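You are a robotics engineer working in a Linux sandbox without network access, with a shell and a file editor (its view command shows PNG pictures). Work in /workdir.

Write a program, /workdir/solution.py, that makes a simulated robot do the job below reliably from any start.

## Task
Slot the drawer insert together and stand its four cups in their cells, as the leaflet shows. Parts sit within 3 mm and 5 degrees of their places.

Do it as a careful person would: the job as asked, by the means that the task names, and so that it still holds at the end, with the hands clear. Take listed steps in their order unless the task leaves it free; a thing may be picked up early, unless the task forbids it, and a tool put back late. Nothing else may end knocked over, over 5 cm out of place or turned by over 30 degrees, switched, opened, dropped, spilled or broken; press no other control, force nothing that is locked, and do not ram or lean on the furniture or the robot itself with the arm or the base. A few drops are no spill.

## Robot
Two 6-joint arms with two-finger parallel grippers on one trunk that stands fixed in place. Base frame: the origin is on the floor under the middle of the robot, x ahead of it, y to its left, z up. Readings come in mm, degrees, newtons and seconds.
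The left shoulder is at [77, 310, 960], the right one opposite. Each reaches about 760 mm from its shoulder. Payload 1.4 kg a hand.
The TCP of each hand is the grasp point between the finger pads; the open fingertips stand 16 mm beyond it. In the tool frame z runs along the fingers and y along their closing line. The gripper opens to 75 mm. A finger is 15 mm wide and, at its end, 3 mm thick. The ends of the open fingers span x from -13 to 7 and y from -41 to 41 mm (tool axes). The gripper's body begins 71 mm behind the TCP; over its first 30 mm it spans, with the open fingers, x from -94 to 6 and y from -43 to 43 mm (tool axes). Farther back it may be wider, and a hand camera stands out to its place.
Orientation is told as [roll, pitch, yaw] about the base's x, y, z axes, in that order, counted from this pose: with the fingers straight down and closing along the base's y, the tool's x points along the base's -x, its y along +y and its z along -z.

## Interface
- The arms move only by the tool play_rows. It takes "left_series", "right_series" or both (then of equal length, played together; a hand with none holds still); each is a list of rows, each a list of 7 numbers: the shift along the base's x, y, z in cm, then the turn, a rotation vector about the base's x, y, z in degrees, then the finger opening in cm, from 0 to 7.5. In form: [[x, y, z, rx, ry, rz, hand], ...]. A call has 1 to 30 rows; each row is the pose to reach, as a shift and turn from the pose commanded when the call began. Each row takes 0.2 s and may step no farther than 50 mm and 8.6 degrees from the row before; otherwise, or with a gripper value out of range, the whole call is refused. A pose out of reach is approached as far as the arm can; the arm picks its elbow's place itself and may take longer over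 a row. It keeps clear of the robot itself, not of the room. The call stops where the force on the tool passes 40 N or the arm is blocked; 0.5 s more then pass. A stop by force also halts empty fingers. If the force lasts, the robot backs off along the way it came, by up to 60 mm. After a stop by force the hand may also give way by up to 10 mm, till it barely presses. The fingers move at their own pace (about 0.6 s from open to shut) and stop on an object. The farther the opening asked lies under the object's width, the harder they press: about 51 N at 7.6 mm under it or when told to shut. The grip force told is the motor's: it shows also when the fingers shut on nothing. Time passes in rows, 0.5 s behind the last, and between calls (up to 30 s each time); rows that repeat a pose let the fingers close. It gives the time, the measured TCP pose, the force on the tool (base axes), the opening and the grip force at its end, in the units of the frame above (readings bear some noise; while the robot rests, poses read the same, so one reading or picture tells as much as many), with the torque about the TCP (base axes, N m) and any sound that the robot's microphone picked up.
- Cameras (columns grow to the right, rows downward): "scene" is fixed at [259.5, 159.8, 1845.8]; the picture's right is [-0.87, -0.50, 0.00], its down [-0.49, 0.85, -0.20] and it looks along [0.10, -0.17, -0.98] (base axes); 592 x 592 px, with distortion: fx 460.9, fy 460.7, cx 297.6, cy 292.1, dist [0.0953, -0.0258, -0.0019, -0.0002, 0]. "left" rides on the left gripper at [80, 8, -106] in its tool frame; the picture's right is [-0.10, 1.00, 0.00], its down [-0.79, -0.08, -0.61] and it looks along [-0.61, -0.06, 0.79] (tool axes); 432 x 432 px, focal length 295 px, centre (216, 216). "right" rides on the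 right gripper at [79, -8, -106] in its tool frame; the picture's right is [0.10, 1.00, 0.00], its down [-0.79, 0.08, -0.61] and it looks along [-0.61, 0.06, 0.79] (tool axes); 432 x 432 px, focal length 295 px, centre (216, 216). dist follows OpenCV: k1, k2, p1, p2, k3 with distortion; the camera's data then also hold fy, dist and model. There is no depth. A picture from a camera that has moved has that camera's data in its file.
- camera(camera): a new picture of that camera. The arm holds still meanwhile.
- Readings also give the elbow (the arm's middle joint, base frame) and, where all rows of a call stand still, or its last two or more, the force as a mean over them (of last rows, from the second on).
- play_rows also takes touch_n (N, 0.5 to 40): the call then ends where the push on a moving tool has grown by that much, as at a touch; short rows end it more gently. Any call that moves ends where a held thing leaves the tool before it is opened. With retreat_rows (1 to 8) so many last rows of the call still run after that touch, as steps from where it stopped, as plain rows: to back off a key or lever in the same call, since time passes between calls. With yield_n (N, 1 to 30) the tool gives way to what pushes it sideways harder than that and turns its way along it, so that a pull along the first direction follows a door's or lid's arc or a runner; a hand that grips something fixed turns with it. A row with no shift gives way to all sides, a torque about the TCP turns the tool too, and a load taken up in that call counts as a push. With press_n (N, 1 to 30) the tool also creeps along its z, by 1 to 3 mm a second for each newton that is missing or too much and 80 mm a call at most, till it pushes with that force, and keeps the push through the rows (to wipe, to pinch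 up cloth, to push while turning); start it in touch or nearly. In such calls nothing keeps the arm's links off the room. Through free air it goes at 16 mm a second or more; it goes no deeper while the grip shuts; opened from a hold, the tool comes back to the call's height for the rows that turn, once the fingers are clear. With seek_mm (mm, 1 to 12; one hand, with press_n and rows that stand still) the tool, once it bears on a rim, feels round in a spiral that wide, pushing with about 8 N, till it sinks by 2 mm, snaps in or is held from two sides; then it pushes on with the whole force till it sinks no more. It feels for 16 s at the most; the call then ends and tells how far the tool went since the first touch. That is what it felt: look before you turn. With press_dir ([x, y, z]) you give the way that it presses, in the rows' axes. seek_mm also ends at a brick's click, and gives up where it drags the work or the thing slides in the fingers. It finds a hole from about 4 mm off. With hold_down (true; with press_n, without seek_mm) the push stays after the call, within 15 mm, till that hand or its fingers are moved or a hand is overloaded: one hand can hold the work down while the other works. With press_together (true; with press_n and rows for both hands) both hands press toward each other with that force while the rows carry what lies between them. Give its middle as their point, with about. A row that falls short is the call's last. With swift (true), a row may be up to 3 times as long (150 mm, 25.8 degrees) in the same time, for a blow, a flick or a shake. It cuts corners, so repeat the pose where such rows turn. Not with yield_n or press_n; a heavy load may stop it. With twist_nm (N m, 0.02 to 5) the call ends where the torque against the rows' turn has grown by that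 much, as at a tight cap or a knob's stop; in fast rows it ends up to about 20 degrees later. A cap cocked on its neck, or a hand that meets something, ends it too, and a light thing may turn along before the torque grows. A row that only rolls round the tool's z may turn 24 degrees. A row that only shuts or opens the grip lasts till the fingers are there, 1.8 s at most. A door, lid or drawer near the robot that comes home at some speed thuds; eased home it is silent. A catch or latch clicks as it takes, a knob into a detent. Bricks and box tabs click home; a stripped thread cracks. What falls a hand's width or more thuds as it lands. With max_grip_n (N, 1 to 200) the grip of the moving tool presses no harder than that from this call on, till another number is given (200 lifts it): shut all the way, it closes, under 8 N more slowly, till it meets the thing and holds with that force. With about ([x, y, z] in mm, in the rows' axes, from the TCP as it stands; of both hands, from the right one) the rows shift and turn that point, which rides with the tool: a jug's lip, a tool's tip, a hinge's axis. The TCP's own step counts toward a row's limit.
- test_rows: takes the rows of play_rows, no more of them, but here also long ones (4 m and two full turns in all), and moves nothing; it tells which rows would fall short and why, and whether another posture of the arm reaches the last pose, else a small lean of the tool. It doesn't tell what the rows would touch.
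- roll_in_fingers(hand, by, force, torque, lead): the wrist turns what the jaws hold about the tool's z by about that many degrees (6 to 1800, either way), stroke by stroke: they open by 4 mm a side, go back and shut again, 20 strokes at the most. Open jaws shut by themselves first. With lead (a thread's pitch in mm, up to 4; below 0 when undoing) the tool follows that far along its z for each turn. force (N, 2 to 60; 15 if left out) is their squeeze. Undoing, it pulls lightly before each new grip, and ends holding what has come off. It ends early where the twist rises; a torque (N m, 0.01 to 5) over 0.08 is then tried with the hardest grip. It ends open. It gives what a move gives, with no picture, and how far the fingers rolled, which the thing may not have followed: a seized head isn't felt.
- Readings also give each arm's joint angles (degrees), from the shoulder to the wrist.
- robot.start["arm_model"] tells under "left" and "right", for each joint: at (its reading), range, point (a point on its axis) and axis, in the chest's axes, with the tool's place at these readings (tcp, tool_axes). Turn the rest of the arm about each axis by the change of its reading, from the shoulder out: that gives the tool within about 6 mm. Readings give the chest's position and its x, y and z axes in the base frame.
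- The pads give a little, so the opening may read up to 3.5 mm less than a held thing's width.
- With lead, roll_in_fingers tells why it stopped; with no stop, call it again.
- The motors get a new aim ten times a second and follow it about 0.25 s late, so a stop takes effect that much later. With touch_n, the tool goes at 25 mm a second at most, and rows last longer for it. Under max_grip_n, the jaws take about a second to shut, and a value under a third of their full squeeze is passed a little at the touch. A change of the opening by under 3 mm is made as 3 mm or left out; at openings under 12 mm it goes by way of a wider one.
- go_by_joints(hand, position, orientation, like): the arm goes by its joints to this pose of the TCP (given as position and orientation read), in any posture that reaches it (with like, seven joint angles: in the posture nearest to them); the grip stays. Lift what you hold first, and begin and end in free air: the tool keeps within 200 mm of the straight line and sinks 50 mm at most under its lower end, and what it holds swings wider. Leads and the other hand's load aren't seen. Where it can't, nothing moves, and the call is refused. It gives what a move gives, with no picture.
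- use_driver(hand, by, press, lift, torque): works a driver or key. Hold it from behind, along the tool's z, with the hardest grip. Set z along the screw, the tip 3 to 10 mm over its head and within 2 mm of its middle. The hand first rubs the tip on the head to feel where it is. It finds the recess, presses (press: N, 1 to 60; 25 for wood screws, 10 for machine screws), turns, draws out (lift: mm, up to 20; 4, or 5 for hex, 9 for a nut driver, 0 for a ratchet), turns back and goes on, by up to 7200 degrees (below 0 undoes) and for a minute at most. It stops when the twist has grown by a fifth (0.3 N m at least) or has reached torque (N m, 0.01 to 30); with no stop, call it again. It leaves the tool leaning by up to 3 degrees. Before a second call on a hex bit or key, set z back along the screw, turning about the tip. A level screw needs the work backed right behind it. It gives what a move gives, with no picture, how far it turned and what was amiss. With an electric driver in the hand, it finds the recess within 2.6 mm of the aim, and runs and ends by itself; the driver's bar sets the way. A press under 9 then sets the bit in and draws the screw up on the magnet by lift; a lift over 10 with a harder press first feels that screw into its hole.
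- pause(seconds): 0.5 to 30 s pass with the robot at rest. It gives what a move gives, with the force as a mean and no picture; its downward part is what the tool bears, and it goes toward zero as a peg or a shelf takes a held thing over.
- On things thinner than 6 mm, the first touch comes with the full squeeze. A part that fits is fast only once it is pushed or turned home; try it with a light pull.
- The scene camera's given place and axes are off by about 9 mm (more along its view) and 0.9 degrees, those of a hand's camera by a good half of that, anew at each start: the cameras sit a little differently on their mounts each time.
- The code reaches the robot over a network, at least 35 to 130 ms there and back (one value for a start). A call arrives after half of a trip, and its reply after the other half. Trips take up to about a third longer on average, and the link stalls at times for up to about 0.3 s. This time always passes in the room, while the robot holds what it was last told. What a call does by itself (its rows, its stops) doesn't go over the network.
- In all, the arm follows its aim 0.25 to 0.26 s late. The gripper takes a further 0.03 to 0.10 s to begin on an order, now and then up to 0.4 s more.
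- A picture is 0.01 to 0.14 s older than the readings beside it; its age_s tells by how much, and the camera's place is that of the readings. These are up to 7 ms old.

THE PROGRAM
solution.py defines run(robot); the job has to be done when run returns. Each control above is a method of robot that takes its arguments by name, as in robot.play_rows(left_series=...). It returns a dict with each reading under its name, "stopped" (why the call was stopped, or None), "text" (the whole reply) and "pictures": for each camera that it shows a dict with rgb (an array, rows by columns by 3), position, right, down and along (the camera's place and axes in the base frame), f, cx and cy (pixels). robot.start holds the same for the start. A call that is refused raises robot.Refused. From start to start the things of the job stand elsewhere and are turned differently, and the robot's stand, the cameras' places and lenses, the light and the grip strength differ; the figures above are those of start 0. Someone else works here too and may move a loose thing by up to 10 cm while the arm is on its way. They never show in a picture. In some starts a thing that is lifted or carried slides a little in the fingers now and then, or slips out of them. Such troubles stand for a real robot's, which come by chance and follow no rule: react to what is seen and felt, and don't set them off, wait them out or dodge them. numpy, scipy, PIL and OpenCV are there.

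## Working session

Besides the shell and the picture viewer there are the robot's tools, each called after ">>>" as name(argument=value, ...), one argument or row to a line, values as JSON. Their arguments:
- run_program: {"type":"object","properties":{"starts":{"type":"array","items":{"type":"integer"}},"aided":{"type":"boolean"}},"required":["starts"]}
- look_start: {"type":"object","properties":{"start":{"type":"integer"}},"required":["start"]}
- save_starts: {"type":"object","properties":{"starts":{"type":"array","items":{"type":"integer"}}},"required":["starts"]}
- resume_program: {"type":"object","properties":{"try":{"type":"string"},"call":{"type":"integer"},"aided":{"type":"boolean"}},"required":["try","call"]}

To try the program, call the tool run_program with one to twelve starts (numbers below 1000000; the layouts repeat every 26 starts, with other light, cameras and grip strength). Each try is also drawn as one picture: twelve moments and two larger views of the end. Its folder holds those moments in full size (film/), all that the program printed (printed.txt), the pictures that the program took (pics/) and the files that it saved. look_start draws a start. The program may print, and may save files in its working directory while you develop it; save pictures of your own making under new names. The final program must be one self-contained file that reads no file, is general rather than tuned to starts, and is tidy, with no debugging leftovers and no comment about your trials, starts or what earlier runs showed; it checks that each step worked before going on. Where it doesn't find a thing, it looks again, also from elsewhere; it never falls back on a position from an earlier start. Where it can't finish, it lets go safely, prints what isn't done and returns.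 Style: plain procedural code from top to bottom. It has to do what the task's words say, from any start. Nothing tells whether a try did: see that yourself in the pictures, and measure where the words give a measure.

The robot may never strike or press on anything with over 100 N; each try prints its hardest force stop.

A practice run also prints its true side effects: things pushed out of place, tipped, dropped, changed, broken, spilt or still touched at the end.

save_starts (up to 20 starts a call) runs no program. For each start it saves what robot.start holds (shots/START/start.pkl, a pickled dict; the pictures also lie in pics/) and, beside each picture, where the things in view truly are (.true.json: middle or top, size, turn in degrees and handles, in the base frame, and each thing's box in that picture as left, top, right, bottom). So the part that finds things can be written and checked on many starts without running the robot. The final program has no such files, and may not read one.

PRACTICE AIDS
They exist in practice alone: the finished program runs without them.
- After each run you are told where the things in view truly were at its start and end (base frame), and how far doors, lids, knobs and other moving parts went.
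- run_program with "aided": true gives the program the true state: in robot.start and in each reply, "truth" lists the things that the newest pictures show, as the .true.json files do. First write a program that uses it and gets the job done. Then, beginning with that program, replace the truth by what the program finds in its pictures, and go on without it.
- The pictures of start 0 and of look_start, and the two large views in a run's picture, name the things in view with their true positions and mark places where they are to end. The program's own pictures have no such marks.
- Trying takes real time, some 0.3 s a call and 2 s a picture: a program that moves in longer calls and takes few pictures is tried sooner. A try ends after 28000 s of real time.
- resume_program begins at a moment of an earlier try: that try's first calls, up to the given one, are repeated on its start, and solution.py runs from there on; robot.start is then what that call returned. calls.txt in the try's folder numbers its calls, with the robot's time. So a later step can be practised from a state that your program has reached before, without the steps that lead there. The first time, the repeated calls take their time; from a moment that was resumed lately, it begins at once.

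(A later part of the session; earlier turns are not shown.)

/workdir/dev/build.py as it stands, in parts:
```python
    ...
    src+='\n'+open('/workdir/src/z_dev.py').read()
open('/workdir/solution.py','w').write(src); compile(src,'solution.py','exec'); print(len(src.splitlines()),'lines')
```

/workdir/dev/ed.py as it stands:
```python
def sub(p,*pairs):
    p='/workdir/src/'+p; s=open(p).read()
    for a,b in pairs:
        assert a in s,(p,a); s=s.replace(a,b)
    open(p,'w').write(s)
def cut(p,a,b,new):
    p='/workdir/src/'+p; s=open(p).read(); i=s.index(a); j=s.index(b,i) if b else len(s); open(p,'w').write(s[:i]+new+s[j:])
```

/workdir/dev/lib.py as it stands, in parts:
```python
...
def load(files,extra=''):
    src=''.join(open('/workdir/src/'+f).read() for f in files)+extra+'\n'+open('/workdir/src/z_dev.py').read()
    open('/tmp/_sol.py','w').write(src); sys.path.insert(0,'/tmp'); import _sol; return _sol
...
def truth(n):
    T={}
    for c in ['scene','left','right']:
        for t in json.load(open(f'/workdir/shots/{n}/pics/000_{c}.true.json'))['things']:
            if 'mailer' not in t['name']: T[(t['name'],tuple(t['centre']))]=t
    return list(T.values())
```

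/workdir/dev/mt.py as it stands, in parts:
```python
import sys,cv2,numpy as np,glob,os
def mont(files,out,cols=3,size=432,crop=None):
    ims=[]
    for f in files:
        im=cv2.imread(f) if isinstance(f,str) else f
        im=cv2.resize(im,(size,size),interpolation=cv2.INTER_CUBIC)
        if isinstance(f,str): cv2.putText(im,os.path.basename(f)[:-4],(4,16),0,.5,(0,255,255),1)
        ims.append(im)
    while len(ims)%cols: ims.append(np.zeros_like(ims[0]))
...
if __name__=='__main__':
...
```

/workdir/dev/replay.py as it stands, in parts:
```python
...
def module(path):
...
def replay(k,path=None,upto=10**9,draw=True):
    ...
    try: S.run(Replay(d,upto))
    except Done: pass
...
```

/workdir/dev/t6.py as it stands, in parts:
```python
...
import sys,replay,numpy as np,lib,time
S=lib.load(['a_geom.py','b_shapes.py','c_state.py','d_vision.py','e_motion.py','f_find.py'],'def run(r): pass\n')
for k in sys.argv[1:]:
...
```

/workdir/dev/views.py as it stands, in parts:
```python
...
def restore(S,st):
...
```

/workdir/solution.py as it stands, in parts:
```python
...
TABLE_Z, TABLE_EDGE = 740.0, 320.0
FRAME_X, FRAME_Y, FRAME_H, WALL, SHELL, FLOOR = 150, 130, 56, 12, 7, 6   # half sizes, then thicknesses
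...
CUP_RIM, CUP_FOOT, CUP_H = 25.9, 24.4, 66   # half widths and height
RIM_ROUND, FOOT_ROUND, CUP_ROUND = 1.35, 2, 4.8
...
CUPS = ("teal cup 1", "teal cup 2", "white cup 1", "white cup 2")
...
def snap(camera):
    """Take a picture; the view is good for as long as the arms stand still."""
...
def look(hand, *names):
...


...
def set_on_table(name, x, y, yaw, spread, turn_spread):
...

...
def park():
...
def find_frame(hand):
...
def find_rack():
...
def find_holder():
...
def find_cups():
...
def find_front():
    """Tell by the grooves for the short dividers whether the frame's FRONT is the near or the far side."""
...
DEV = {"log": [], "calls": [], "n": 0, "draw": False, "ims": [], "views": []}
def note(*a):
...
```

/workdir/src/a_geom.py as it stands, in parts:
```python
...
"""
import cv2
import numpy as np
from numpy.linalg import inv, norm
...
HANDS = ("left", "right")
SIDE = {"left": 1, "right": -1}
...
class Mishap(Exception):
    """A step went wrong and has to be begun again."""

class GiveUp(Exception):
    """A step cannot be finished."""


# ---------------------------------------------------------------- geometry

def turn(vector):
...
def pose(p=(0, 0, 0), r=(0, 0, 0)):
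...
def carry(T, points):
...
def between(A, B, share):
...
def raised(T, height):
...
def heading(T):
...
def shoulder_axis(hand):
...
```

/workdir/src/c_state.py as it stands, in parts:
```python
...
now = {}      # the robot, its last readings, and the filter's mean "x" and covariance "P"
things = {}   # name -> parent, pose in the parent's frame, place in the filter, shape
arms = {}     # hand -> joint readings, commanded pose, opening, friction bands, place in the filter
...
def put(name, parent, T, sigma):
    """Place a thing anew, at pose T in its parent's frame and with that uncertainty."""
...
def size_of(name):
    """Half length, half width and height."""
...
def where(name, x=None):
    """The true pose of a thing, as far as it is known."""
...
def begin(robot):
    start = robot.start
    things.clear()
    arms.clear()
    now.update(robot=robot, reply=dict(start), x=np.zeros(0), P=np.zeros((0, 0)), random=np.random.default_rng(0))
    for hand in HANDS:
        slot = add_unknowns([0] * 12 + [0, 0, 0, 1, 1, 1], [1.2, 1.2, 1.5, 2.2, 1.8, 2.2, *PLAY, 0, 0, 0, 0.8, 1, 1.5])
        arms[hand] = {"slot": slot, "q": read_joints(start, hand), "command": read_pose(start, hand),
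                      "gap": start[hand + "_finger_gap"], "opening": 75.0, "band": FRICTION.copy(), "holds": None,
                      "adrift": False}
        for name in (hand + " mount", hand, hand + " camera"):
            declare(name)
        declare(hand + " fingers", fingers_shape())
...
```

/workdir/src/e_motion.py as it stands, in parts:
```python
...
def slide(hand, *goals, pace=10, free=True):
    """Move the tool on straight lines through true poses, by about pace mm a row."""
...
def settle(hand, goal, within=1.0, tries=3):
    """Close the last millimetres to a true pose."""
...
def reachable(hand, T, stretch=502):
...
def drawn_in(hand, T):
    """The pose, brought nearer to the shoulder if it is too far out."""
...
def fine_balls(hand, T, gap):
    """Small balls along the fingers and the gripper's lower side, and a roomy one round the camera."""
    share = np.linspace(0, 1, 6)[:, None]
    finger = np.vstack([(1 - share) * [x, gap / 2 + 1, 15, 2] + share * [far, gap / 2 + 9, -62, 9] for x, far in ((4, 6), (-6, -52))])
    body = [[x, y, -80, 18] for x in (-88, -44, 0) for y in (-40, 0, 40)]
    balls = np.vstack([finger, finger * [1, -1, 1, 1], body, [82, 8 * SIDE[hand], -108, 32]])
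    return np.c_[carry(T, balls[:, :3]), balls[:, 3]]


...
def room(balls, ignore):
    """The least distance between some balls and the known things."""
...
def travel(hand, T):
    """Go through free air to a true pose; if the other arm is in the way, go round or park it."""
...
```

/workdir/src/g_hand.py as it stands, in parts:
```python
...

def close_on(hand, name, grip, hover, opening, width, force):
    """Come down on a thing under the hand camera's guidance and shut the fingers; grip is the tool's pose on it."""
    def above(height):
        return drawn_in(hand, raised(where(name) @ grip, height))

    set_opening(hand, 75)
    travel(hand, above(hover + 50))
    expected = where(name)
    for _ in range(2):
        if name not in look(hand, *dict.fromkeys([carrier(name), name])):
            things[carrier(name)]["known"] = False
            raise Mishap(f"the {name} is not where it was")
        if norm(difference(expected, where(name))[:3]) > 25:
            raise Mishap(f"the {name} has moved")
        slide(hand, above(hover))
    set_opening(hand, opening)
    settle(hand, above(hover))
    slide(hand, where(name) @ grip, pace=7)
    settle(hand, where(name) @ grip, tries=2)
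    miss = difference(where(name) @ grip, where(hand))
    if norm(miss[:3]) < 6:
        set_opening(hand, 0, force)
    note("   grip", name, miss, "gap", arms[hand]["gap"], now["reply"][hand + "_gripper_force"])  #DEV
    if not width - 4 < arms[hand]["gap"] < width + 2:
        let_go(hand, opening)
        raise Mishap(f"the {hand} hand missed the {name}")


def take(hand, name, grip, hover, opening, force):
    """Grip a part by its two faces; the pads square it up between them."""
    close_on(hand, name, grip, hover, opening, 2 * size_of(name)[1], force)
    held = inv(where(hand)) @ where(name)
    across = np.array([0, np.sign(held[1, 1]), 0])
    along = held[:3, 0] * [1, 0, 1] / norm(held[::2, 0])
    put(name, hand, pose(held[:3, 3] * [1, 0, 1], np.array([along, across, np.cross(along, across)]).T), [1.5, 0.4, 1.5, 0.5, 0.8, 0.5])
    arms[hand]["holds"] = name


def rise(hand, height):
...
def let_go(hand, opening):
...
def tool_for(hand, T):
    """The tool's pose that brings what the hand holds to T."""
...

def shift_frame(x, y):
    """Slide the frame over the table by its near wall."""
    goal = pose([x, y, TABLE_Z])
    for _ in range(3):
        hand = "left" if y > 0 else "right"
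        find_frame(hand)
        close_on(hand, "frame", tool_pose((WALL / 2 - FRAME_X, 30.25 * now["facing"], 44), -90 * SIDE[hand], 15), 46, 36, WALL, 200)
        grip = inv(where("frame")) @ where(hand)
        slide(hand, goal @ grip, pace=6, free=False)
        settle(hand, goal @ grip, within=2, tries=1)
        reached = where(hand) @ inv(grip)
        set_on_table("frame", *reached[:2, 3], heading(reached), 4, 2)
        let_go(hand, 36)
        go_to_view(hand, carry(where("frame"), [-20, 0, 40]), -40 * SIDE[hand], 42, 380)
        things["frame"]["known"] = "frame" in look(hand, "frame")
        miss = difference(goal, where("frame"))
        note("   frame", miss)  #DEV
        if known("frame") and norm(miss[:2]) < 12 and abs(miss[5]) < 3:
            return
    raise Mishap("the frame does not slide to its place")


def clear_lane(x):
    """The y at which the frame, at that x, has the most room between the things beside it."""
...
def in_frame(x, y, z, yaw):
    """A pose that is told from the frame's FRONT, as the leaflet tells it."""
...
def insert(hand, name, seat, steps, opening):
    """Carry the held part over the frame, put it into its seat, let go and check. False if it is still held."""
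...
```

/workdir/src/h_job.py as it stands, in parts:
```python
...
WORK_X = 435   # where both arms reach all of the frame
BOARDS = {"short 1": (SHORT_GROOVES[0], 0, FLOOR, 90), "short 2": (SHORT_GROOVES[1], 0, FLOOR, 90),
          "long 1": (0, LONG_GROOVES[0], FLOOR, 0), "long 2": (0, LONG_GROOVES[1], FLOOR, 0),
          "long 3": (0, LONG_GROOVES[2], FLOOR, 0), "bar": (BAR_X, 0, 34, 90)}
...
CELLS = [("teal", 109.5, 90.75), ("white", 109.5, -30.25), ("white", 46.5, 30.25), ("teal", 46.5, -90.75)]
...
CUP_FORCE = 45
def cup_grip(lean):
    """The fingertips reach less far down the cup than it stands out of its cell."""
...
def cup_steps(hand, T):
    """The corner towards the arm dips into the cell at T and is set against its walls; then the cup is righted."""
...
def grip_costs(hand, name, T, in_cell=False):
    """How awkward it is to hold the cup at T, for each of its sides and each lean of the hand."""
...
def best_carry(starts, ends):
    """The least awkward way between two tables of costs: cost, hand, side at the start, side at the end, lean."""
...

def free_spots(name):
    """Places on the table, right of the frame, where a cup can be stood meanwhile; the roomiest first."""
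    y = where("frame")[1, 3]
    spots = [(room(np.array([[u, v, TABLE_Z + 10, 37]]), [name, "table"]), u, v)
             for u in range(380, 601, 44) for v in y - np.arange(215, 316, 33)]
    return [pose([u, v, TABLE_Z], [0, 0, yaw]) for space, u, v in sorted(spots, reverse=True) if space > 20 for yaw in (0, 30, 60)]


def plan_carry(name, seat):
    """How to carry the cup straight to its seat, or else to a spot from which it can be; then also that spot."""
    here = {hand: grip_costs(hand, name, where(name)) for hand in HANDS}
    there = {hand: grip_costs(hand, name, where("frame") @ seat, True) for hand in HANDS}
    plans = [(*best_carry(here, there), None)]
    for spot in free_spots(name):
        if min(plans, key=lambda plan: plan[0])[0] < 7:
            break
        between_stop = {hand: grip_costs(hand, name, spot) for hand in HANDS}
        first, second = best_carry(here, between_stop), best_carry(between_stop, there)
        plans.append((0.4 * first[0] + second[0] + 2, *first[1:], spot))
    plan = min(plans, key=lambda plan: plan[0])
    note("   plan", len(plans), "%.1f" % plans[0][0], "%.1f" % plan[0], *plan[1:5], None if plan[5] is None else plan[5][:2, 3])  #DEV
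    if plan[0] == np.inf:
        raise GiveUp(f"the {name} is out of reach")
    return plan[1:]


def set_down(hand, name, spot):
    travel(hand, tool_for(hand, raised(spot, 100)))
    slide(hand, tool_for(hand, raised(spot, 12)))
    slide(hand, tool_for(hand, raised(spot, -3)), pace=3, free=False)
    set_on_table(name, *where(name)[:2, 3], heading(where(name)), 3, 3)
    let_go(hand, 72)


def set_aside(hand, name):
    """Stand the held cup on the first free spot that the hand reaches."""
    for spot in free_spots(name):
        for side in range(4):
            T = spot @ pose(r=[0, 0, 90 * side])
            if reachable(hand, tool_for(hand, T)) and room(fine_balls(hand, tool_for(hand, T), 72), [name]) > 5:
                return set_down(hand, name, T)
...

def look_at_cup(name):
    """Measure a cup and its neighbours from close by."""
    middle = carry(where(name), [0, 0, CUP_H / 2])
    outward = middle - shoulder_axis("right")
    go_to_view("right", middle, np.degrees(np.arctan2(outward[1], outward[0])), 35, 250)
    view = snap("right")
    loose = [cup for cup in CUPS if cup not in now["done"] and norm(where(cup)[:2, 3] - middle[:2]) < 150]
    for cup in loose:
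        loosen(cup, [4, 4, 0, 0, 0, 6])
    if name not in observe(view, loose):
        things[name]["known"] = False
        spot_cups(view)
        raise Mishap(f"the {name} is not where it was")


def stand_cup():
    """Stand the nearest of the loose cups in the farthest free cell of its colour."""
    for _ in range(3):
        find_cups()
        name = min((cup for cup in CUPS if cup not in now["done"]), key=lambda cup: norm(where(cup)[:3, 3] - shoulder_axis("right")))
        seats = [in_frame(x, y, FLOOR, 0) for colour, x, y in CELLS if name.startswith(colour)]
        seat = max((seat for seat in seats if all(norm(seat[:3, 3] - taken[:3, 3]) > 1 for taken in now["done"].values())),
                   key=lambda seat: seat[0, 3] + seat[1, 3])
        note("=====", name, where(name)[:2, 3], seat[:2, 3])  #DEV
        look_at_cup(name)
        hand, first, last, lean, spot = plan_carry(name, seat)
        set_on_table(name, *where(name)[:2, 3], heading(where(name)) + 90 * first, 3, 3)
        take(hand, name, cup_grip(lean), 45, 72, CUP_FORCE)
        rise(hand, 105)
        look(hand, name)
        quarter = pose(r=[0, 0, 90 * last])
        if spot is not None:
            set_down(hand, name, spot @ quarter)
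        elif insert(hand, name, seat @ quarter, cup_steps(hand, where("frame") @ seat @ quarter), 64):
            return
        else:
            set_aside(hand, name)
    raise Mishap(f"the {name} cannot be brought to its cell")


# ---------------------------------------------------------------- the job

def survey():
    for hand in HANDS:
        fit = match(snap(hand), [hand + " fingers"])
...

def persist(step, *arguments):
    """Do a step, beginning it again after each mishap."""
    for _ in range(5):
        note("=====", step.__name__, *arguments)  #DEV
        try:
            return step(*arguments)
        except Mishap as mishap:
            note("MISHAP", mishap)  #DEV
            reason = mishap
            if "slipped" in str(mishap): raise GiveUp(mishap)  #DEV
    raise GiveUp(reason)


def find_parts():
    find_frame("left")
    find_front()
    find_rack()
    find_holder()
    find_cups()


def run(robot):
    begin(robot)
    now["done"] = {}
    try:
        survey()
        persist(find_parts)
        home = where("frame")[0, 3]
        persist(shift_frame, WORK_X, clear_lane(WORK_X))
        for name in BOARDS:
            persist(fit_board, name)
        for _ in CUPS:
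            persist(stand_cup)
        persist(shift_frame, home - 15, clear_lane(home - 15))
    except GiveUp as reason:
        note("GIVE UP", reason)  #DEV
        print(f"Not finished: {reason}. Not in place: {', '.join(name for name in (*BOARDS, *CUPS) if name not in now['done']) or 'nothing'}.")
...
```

```bash
cd /workdir; grep -E "lean|STOP|Error" runs/012_start9/log.txt; ls runs/012_start9/pics | tail -5; python3 dev/mt.py 2 600 $(ls runs/012_start9/pics/*left.png | tail -2)
```

```text
[14 28s] lean 75 z 100 is 101.8 lean 75.0 [-5.7 -0.5  3.2] [0.07 0.11 0.05]
[15 30s] lean 75 z 95 is 97.2 lean 75.3 [-6.2 -0.9  3.6] [-0.07  0.13 -0.08]
[16 31s] lean 75 z 90 is 89.4 lean 74.9 [-6.9  0.4  3.2] [-0.06  0.06  0.07]
[17 32s] lean 75 z 85 is 85.3 lean 74.8 [-7.  -0.6  3.7] [ 0.03  0.08 -0.04]
[18 34s] lean 75 z 80 is 84.1 lean 75.4 [-5.  -1.   2.8] [0.08 0.1  0.02]
[19 36s] lean 75 z 75 is 75.4 lean 75.0 [-7.2 -0.6  4.5] [-0.04  0.09 -0.01]
[20 37s] lean 75 z 70 is 71.0 lean 74.9 [-7.4 -0.2  3.4] [-0.06  0.06  0.05]
[21 38s] lean 75 z 65 is 71.3 lean 75.5 [-8.7 -0.7  6.2] [-0.01  0.55 -0.02]
[22 40s] lean 75 z 60 is 72.0 lean 75.9 [-7.9  0.1  7.2] [-0.05  0.78 -0.1 ]
[27 48s] lean 68 z 100 is 102.9 lean 68.1 [ 1.1 -1.   2.8] [-0.07  0.11  0.06]
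[28 50s] lean 68 z 95 is 97.6 lean 68.3 [1.1 0.2 2.8] [ 0.05  0.11 -0.02]
[29 52s] lean 68 z 90 is 91.9 lean 68.2 [0.8 0.3 3.4] [-0.02  0.09 -0.01]
[30 53s] lean 68 z 85 is 87.9 lean 68.4 [1.1 0.2 4.1] [ 0.01  0.11 -0.05]
[31 55s] lean 68 z 80 is 80.8 lean 68.1 [-0.6  0.1  2.6] [0.04 0.03 0.02]
[32 56s] lean 68 z 75 is 75.8 lean 68.2 [-6.1  0.1  2.9] [-0.05  0.08 -0.05]
[33 58s] lean 68 z 70 is 71.2 lean 68.1 [-8.3 -1.5  3. ] [-0.02  0.1   0.07]
[34 59s] lean 68 z 65 is 66.5 lean 68.2 [-8.2 -1.2  3.6] [-0.05  0.03 -0.02]
[35 60s] lean 68 z 60 is 59.8 lean 67.7 [-8.4 -0.6  3. ] [-0.05  0.12 -0.01]
[36 62s] lean 68 z 55 is 56.2 lean 68.0 [-6.  -1.5  3.5] [-0.02  0.08 -0.03]
[37 63s] lean 68 z 50 is 51.5 lean 67.7 [-7.2 -0.3  4.2] [-0.04  0.13 -0.01]
[38 64s] lean 68 z 45 is 51.9 lean 68.0 [-8.4 -1.5  6.3] [-0.13  0.56  0.02]
[39 66s] lean 68 z 40 is 51.9 lean 68.2 [-9.2 -0.7  8.8] [-0.18  1.04 -0.03]
028_left.png
032_right.json
032_right.png
050_left.json
050_left.png
```

View /workdir/pics/m.png

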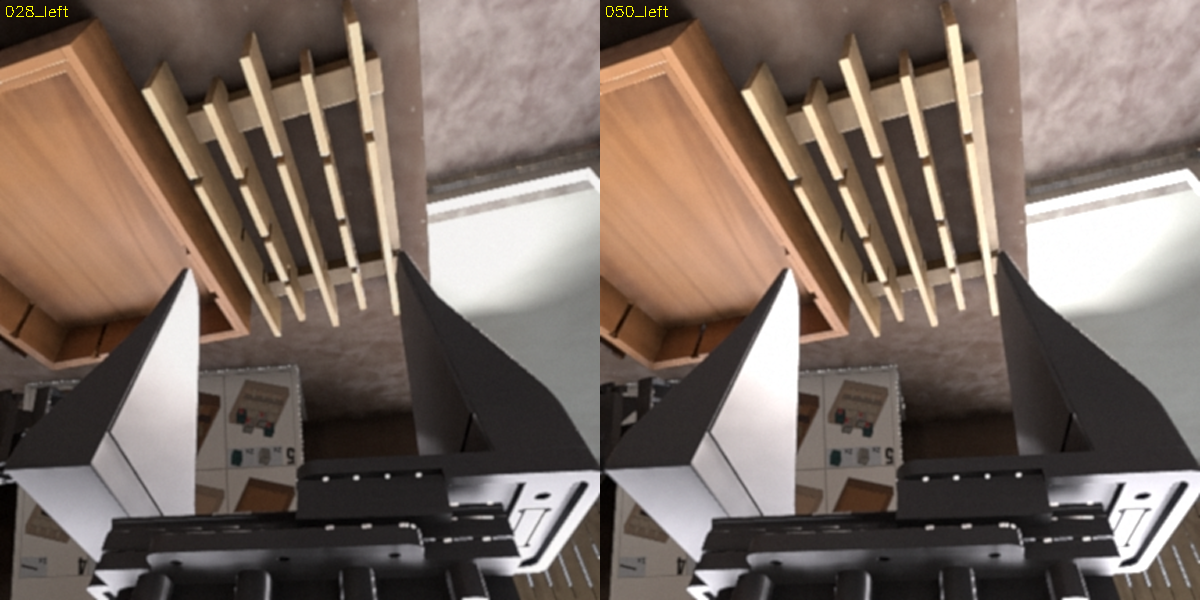

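```bash
cd /workdir/dev; cat > /tmp/p.py <<'E'
import sys; sys.path.insert(0,'/workdir/dev')
from ed import *
sub('e_motion.py',("[82, 8 * SIDE[hand], -108, 32]","[84, 8 * SIDE[hand], -118, 26]"),("and a roomy one round the camera","and one round the camera"))
sub('a_geom.py',('''class GiveUp(Exception):
    """A step cannot be finished."""


''',''))
sub('g_hand.py',
 ("def close_on(hand, name, grip, hover, opening, width, force):","def close_on(hand, name, grip, hover, opening, widths, force):"),
 ('if not width - 4 < arms[hand]["gap"] < width + 2:','if not min(widths) - 4 < arms[hand]["gap"] < max(widths) + 2:'),
 ("close_on(hand, name, grip, hover, opening, 2 * size_of(name)[1], force)\n","close_on(hand, name, grip, hover, opening, [2 * size_of(name)[1]], force)\n    things[name][\"origin\"] = where(name)\n"),
 ("46, 36, WALL, 200)","46, 36, [WALL], 200)"))
cut('h_job.py','def free_spots','def look_at_cup','''def free_spots(name):
    """Places on the table, right of the frame, where a part can be stood meanwhile; the roomiest first."""
    half, thick, _ = size_of(name)
    y = where("frame")[1, 3]
    line = [[x, 0, 10] for x in np.linspace(thick - half, half - thick, 9)]
    spots = [pose([u, v, TABLE_Z], [0, 0, yaw])
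             for u in range(380, 601, 44) for v in y - np.arange(215, 316, 33) for yaw in (0, 30, 60)]
    spaces = [room(np.c_[carry(spot, line), np.full(9, 1.4 * thick)], [name, "table"]) for spot in spots]
    return [spots[k] for k in np.argsort(np.negative(spaces), kind="stable")
            if spaces[k] > 20 and carry(spots[k], line)[:, 0].min() > TABLE_EDGE + 30]


def plan_carry(name, seat):
    """How to carry the cup straight to its seat, or else to a spot from which it can be; then also that spot."""
    here = {hand: grip_costs(hand, name, where(name)) for hand in HANDS}
    if min(costs.min() for costs in here.values()) > 9:
        return None
    there = {hand: grip_costs(hand, name, where("frame") @ seat, True) for hand in HANDS}
    plans = [(*best_carry(here, there), None)]
    for spot in free_spots(name):
        if min(plans, key=lambda plan: plan[0])[0] < 7:
            break
        between_stop = {hand: grip_costs(hand, name, spot) for hand in HANDS}
        first, second = best_carry(here, between_stop), best_carry(between_stop, there)
        plans.append((0.4 * first[0] + second[0] + 2, *first[1:], spot))
    plan = min(plans, key=lambda plan: plan[0])
    note("   plan", len(plans), "%.1f" % plans[0][0], "%.1f" % plan[0], *plan[1:5], None if plan[5] is None else plan[5][:2, 3])  #DEV
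    return plan[1:] if plan[0] < np.inf else None


def plan_drag(hand, name):
    """A pinch on the cup's near corners, which may be somewhat askew to its sides, and a shift towards the arm."""
    inward = (shoulder_axis(hand) - where(name)[:3, 3]) * [1, 1, 0]
    options = []
    for twist, overlap, lean, way, length in product(range(-30, 31, 10), (20, 15, 11, 8, 5), (46, 53, 60, 67), (0, -30, 30), (100, 60)):
        cost = (12 / overlap) ** 2 + (twist / 22) ** 2 + (lean / 67) ** 4 + abs(way) / 60 + 60 / length
        options.append((cost, twist, overlap, lean, pose(turn([0, 0, way]) @ inward * length / norm(inward))))
    for cost, twist, overlap, lean, shift in sorted(options, key=lambda option: option[0]):
        corner = np.sqrt(2) * (CUP_RIM - CUP_ROUND) * np.sin(np.radians(abs(twist) - 45))
        grip = cup_grip(lean)
        grip[:2, 3] = corner + overlap - 18, 2 * np.sign(twist)
        for side in range(4):
            turned = pose(r=[0, 0, 90 * side + twist]) @ grip
            tool = where(name) @ turned
            if tool[:3, 2] @ inward < 0 and reachable(hand, tool, 508):
                balls = [fine_balls(hand, between(tool, shift @ tool, share), 75) for share in (0, 0.3, 0.6, 1)]
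                if room(np.vstack([*balls, [*carry(shift @ where(name), [0, 0, 45]), 40]]), [name]) > 2:
                    note("   drag", "%.1f" % cost, twist, overlap, lean, shift[:2, 3])  #DEV
                    return turned, shift
    raise Mishap(f"the {name} is out of reach")


def draw_near(hand, name):
    grip, shift = plan_drag(hand, name)
    close_on(hand, name, grip, 45, 75, [49, 64], 15)
    start, moved = where(hand), shift @ where(name)
    slide(hand, raised(shift @ start, 2), shift @ start, pace=5, free=False)
    set_on_table(name, *moved[:2, 3], heading(moved), 8, 12)
    let_go(hand, 75)


def set_down(hand, name, spot):
    travel(hand, drawn_in(hand, tool_for(hand, raised(spot, 100))))
    slide(hand, tool_for(hand, raised(spot, 16)))
    settle(hand, tool_for(hand, raised(spot, 16)), within=2, tries=1)
    slide(hand, tool_for(hand, raised(spot, -3)), pace=3, free=False)
    set_on_table(name, *where(name)[:2, 3], heading(where(name)), 3, 3)
    let_go(hand, 2 * size_of(name)[1] + 20)


def set_aside(hand):
    """Stand what the hand holds on a free spot, or else where it came from."""
    name = arms[hand]["holds"]
    sides = [spot @ pose(r=[0, 0, yaw]) for spot in free_spots(name) for yaw in range(0, 360, 90 if name in CUPS else 180)]
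    for T in sides:
        if reachable(hand, tool_for(hand, T)) and room(fine_balls(hand, tool_for(hand, T), 72), [name]) > 5:
            return set_down(hand, name, T)
    set_down(hand, name, things[name]["origin"])


def empty_hands():
    for hand in HANDS:
        if arms[hand]["holds"]:
            set_aside(hand)


''')
cut('h_job.py','def stand_cup','# ---------------------------------------------------------------- the job','''def stand_cup():
    """Stand the nearest of the loose cups in the farthest free cell of its colour."""
    for _ in range(5):
        empty_hands()
        find_cups()
        name = min((cup for cup in CUPS if cup not in now["done"]), key=lambda cup: norm(where(cup)[:3, 3] - shoulder_axis("right")))
        seats = [in_frame(x, y, FLOOR, 0) for colour, x, y in CELLS if name.startswith(colour)]
        seat = max((seat for seat in seats if all(norm(seat[:3, 3] - taken[:3, 3]) > 1 for taken in now["done"].values())),
                   key=lambda seat: seat[0, 3] + seat[1, 3])
        note("=====", name, where(name)[:2, 3], seat[:2, 3])  #DEV
        look_at_cup(name)
        plan = plan_carry(name, seat)
        if plan is None:
            draw_near("right", name)
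            continue
        hand, first, last, lean, spot = plan
        set_on_table(name, *where(name)[:2, 3], heading(where(name)) + 90 * first, 3, 3)
        take(hand, name, cup_grip(lean), 45, 72, CUP_FORCE)
        rise(hand, 105)
        look(hand, name)
        quarter = pose(r=[0, 0, 90 * last])
        if spot is not None:
            set_down(hand, name, spot @ quarter)
        elif insert(hand, name, seat @ quarter, cup_steps(hand, where("frame") @ seat @ quarter), 64):
            return
    raise Mishap(f"the {name} cannot be brought to its cell")


''')
cut('h_job.py','def persist','','''def persist(step, *arguments):
    """Do a step, beginning it again after each mishap. False if it fails for good."""
    for _ in range(5):
        note("=====", step.__name__, *arguments)  #DEV
        try:
            step(*arguments)
            return True
        except Mishap as mishap:
            note("MISHAP", mishap)  #DEV
            reason = mishap
            if "slipped" in str(mishap): park(); snap("scene"); raise SystemError  #DEV
    print(f"Gave up: {reason}.")
    return False


def find_parts():
    find_frame("left")
    find_front()
    find_rack()
    find_holder()
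    find_cups()


def run(robot):
    begin(robot)
    survey()
    if persist(find_parts):
        home = where("frame")[0, 3] - 15
        if persist(shift_frame, WORK_X) and all(persist(fit_board, name) for name in BOARDS):
            all(persist(stand_cup) for _ in CUPS)
        persist(empty_hands)
        persist(shift_frame, home)
    persist(park)
    missing = [name for name in (*BOARDS, *CUPS) if name not in now["done"]]
    print(f"Not in place: {', '.join(missing)}." if missing else "All dividers, the bar and the cups are in their places.")
''')
sub('c_state.py',("random=np.random.default_rng(0))","random=np.random.default_rng(0),\n               done={})"))
sub('a_geom.py',("import cv2\n","from itertools import product\n\nimport cv2\n"))
sub('g_hand.py',('''def shift_frame(x, y):
    """Slide the frame over the table by its near wall."""
    goal = pose([x, y, TABLE_Z])
    for _ in range(3):
        hand = "left" if y > 0 else "right"
        find_frame(hand)
''','''def shift_frame(x):
    """Slide the frame over the table by its near wall, between the rack and the bar's holder."""
    for _ in range(3):
        find_frame("left")
        goal = pose([x, clear_lane(x), TABLE_Z])
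        hand = "left" if goal[1, 3] > 0 else "right"
'''))
E
python3 /tmp/p.py; cd ..; python3 dev/build.py
cat > /tmp/e.py <<'E'
import sys,time; sys.path.insert(0,'/workdir/dev')
import replay,views,pickle,numpy as np,copy,lib
S=replay.module('/workdir/solution.py'); st=pickle.load(open('/tmp/st46.pkl','rb'))
for n in range(26):
    views.restore(S,st); S.now['x'][:]=0; S.now['done']={}
    T=lib.truth(n); g=lambda k:[t for t in T if k in t['name']]
    fr=g('frame')[0]; S.now['facing']=1 if fr['yaw']<0 else -1
    yr=np.mean([t['centre'][1] for t in g('divider')]); yh=g('bar')[0]['centre'][1]
    S.set_on_table('rack',525,yr,0,1,1); S.set_on_table('holder',525,yh,0,1,1); S.set_on_table('frame',435,(yr-82+yh+14)/2,0,1,1)
    for b in S.BOARDS: S.put(b,'frame',S.in_frame(*S.BOARDS[b]),np.zeros(6))
    for c in ('teal','white'):
        for i,t in enumerate(g(c)): S.set_on_table(f'{c} cup {i+1}',*t['centre'][:2],t['yaw'],1,1)
    out=[]; t0=time.time()
    for k in range(12):
        loose=[c for c in S.CUPS if c not in S.now['done']]
        if not loose: break
        name=min(loose,key=lambda cup:np.linalg.norm(S.where(cup)[:3,3]-S.shoulder_axis('right')))
        seats=[S.in_frame(x,y,6,0) for colour,x,y in S.CELLS if name.startswith(colour)]
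        seat=max((s for s in seats if all(np.linalg.norm(s[:3,3]-t[:3,3])>1 for t in S.now['done'].values())),key=lambda s:s[0,3]+s[1,3])
        S.DEV['log'].clear(); p=S.plan_carry(name,seat)
        if p is None:
            try: grip,shift=S.plan_drag('right',name)
            except S.Mishap: out.append('FAIL'); break
            M=shift@S.where(name); S.set_on_table(name,*M[:2,3],S.heading(M),1,1); out.append('{'+S.DEV['log'][-1].split('drag')[1]+'}')
        elif p[4] is not None:
            S.set_on_table(name,*p[4][:2,3],S.heading(p[4]),1,1); out.append('(%s %d)'%(p[0][0],p[3]))
        else:
            S.put(name,'frame',seat,np.zeros(6)); S.now['done'][name]=seat; out.append('%s%d:%s |'%(p[0][0],p[3],S.DEV['log'][-1].split()[5]))
    print(n,'%.0fs'%(time.time()-t0),' '.join(out),flush=True)
E
python3 /tmp/e.py
```

```text
1637 lines
0 1s r45:6.6 | r30:1.0 | r30:0.9 | r50:4.8 |
1 1s l45:4.2 | r40:2.2 | r20:0.5 | r40:2.5 |
2 1s r35:1.4 | r20:0.4 | r40:3.4 | r40:2.0 |
3 1s r20:0.5 | r35:1.4 | r20:0.5 | r40:2.5 |
4 1s r30:1.1 | r30:0.9 | r45:6.5 | r40:2.4 |
5 1s l40:2.1 | r40:2.2 | r25:0.6 | r45:4.1 |
6 2s r30:1.3 | r45:6.5 | r25:0.8 | (r 50) r30:0.9 |
7 1s l45:6.5 | l30:0.9 | r30:1.0 | { 2.0 0 20 67 [-97.72 -21.21]} r45:5.1 |
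8 1s r30:1.3 | r45:6.7 | r30:0.9 | { 1.8 10 20 60 [-99.87  -5.12]} r40:2.6 |
9 1s r25:0.8 | r40:3.0 | r20:0.7 | r25:0.6 |
10 2s r30:1.0 | r45:6.6 | r30:1.0 | (r 50) r20:0.5 |
11 2s r20:0.6 | r20:0.7 | r20:0.5 | (r 55) r20:0.7 |
12 1s r35:1.4 | r20:0.6 | r50:6.3 | r50:5.7 |
13 2s r45:6.5 | r30:0.9 | r30:0.8 | (r 50) r30:0.9 |
14 8s r30:1.2 | r45:6.8 | r30:0.8 | (r 60) r30:0.9 |
15 1s r30:0.9 | r45:6.5 | r45:3.1 | r50:4.7 |
16 1s r45:6.6 | r30:1.2 | r30:0.9 | r20:0.5 |
17 1s r20:0.4 | r35:1.4 | r35:1.8 | r50:5.9 |
18 1s r25:0.8 | r20:0.6 | r40:2.8 | r45:4.2 |
19 8s r40:2.3 | r40:2.3 | (r 30) l45:3.0 | (r 60) r20:0.5 |
20 4s l45:3.5 | r25:0.6 | r45:4.3 | { 4.6 30 11 67 [-95.14 -30.81]} (r 50) l35:1.2 |
21 1s r35:1.5 | r20:0.4 | r30:1.0 | r50:4.8 |
22 2s r40:2.8 | r25:0.6 | r20:0.8 | { 2.1 10 15 60 [-99.58  -9.13]} r45:3.2 |
23 1s l45:4.3 | r20:0.5 | r30:1.1 | r45:3.5 |
24 1s l45:3.2 | l30:0.9 | l45:4.7 | r25:0.6 |
25 2s r20:0.8 | r25:0.7 | r35:1.5 | r45:3.3 |
```

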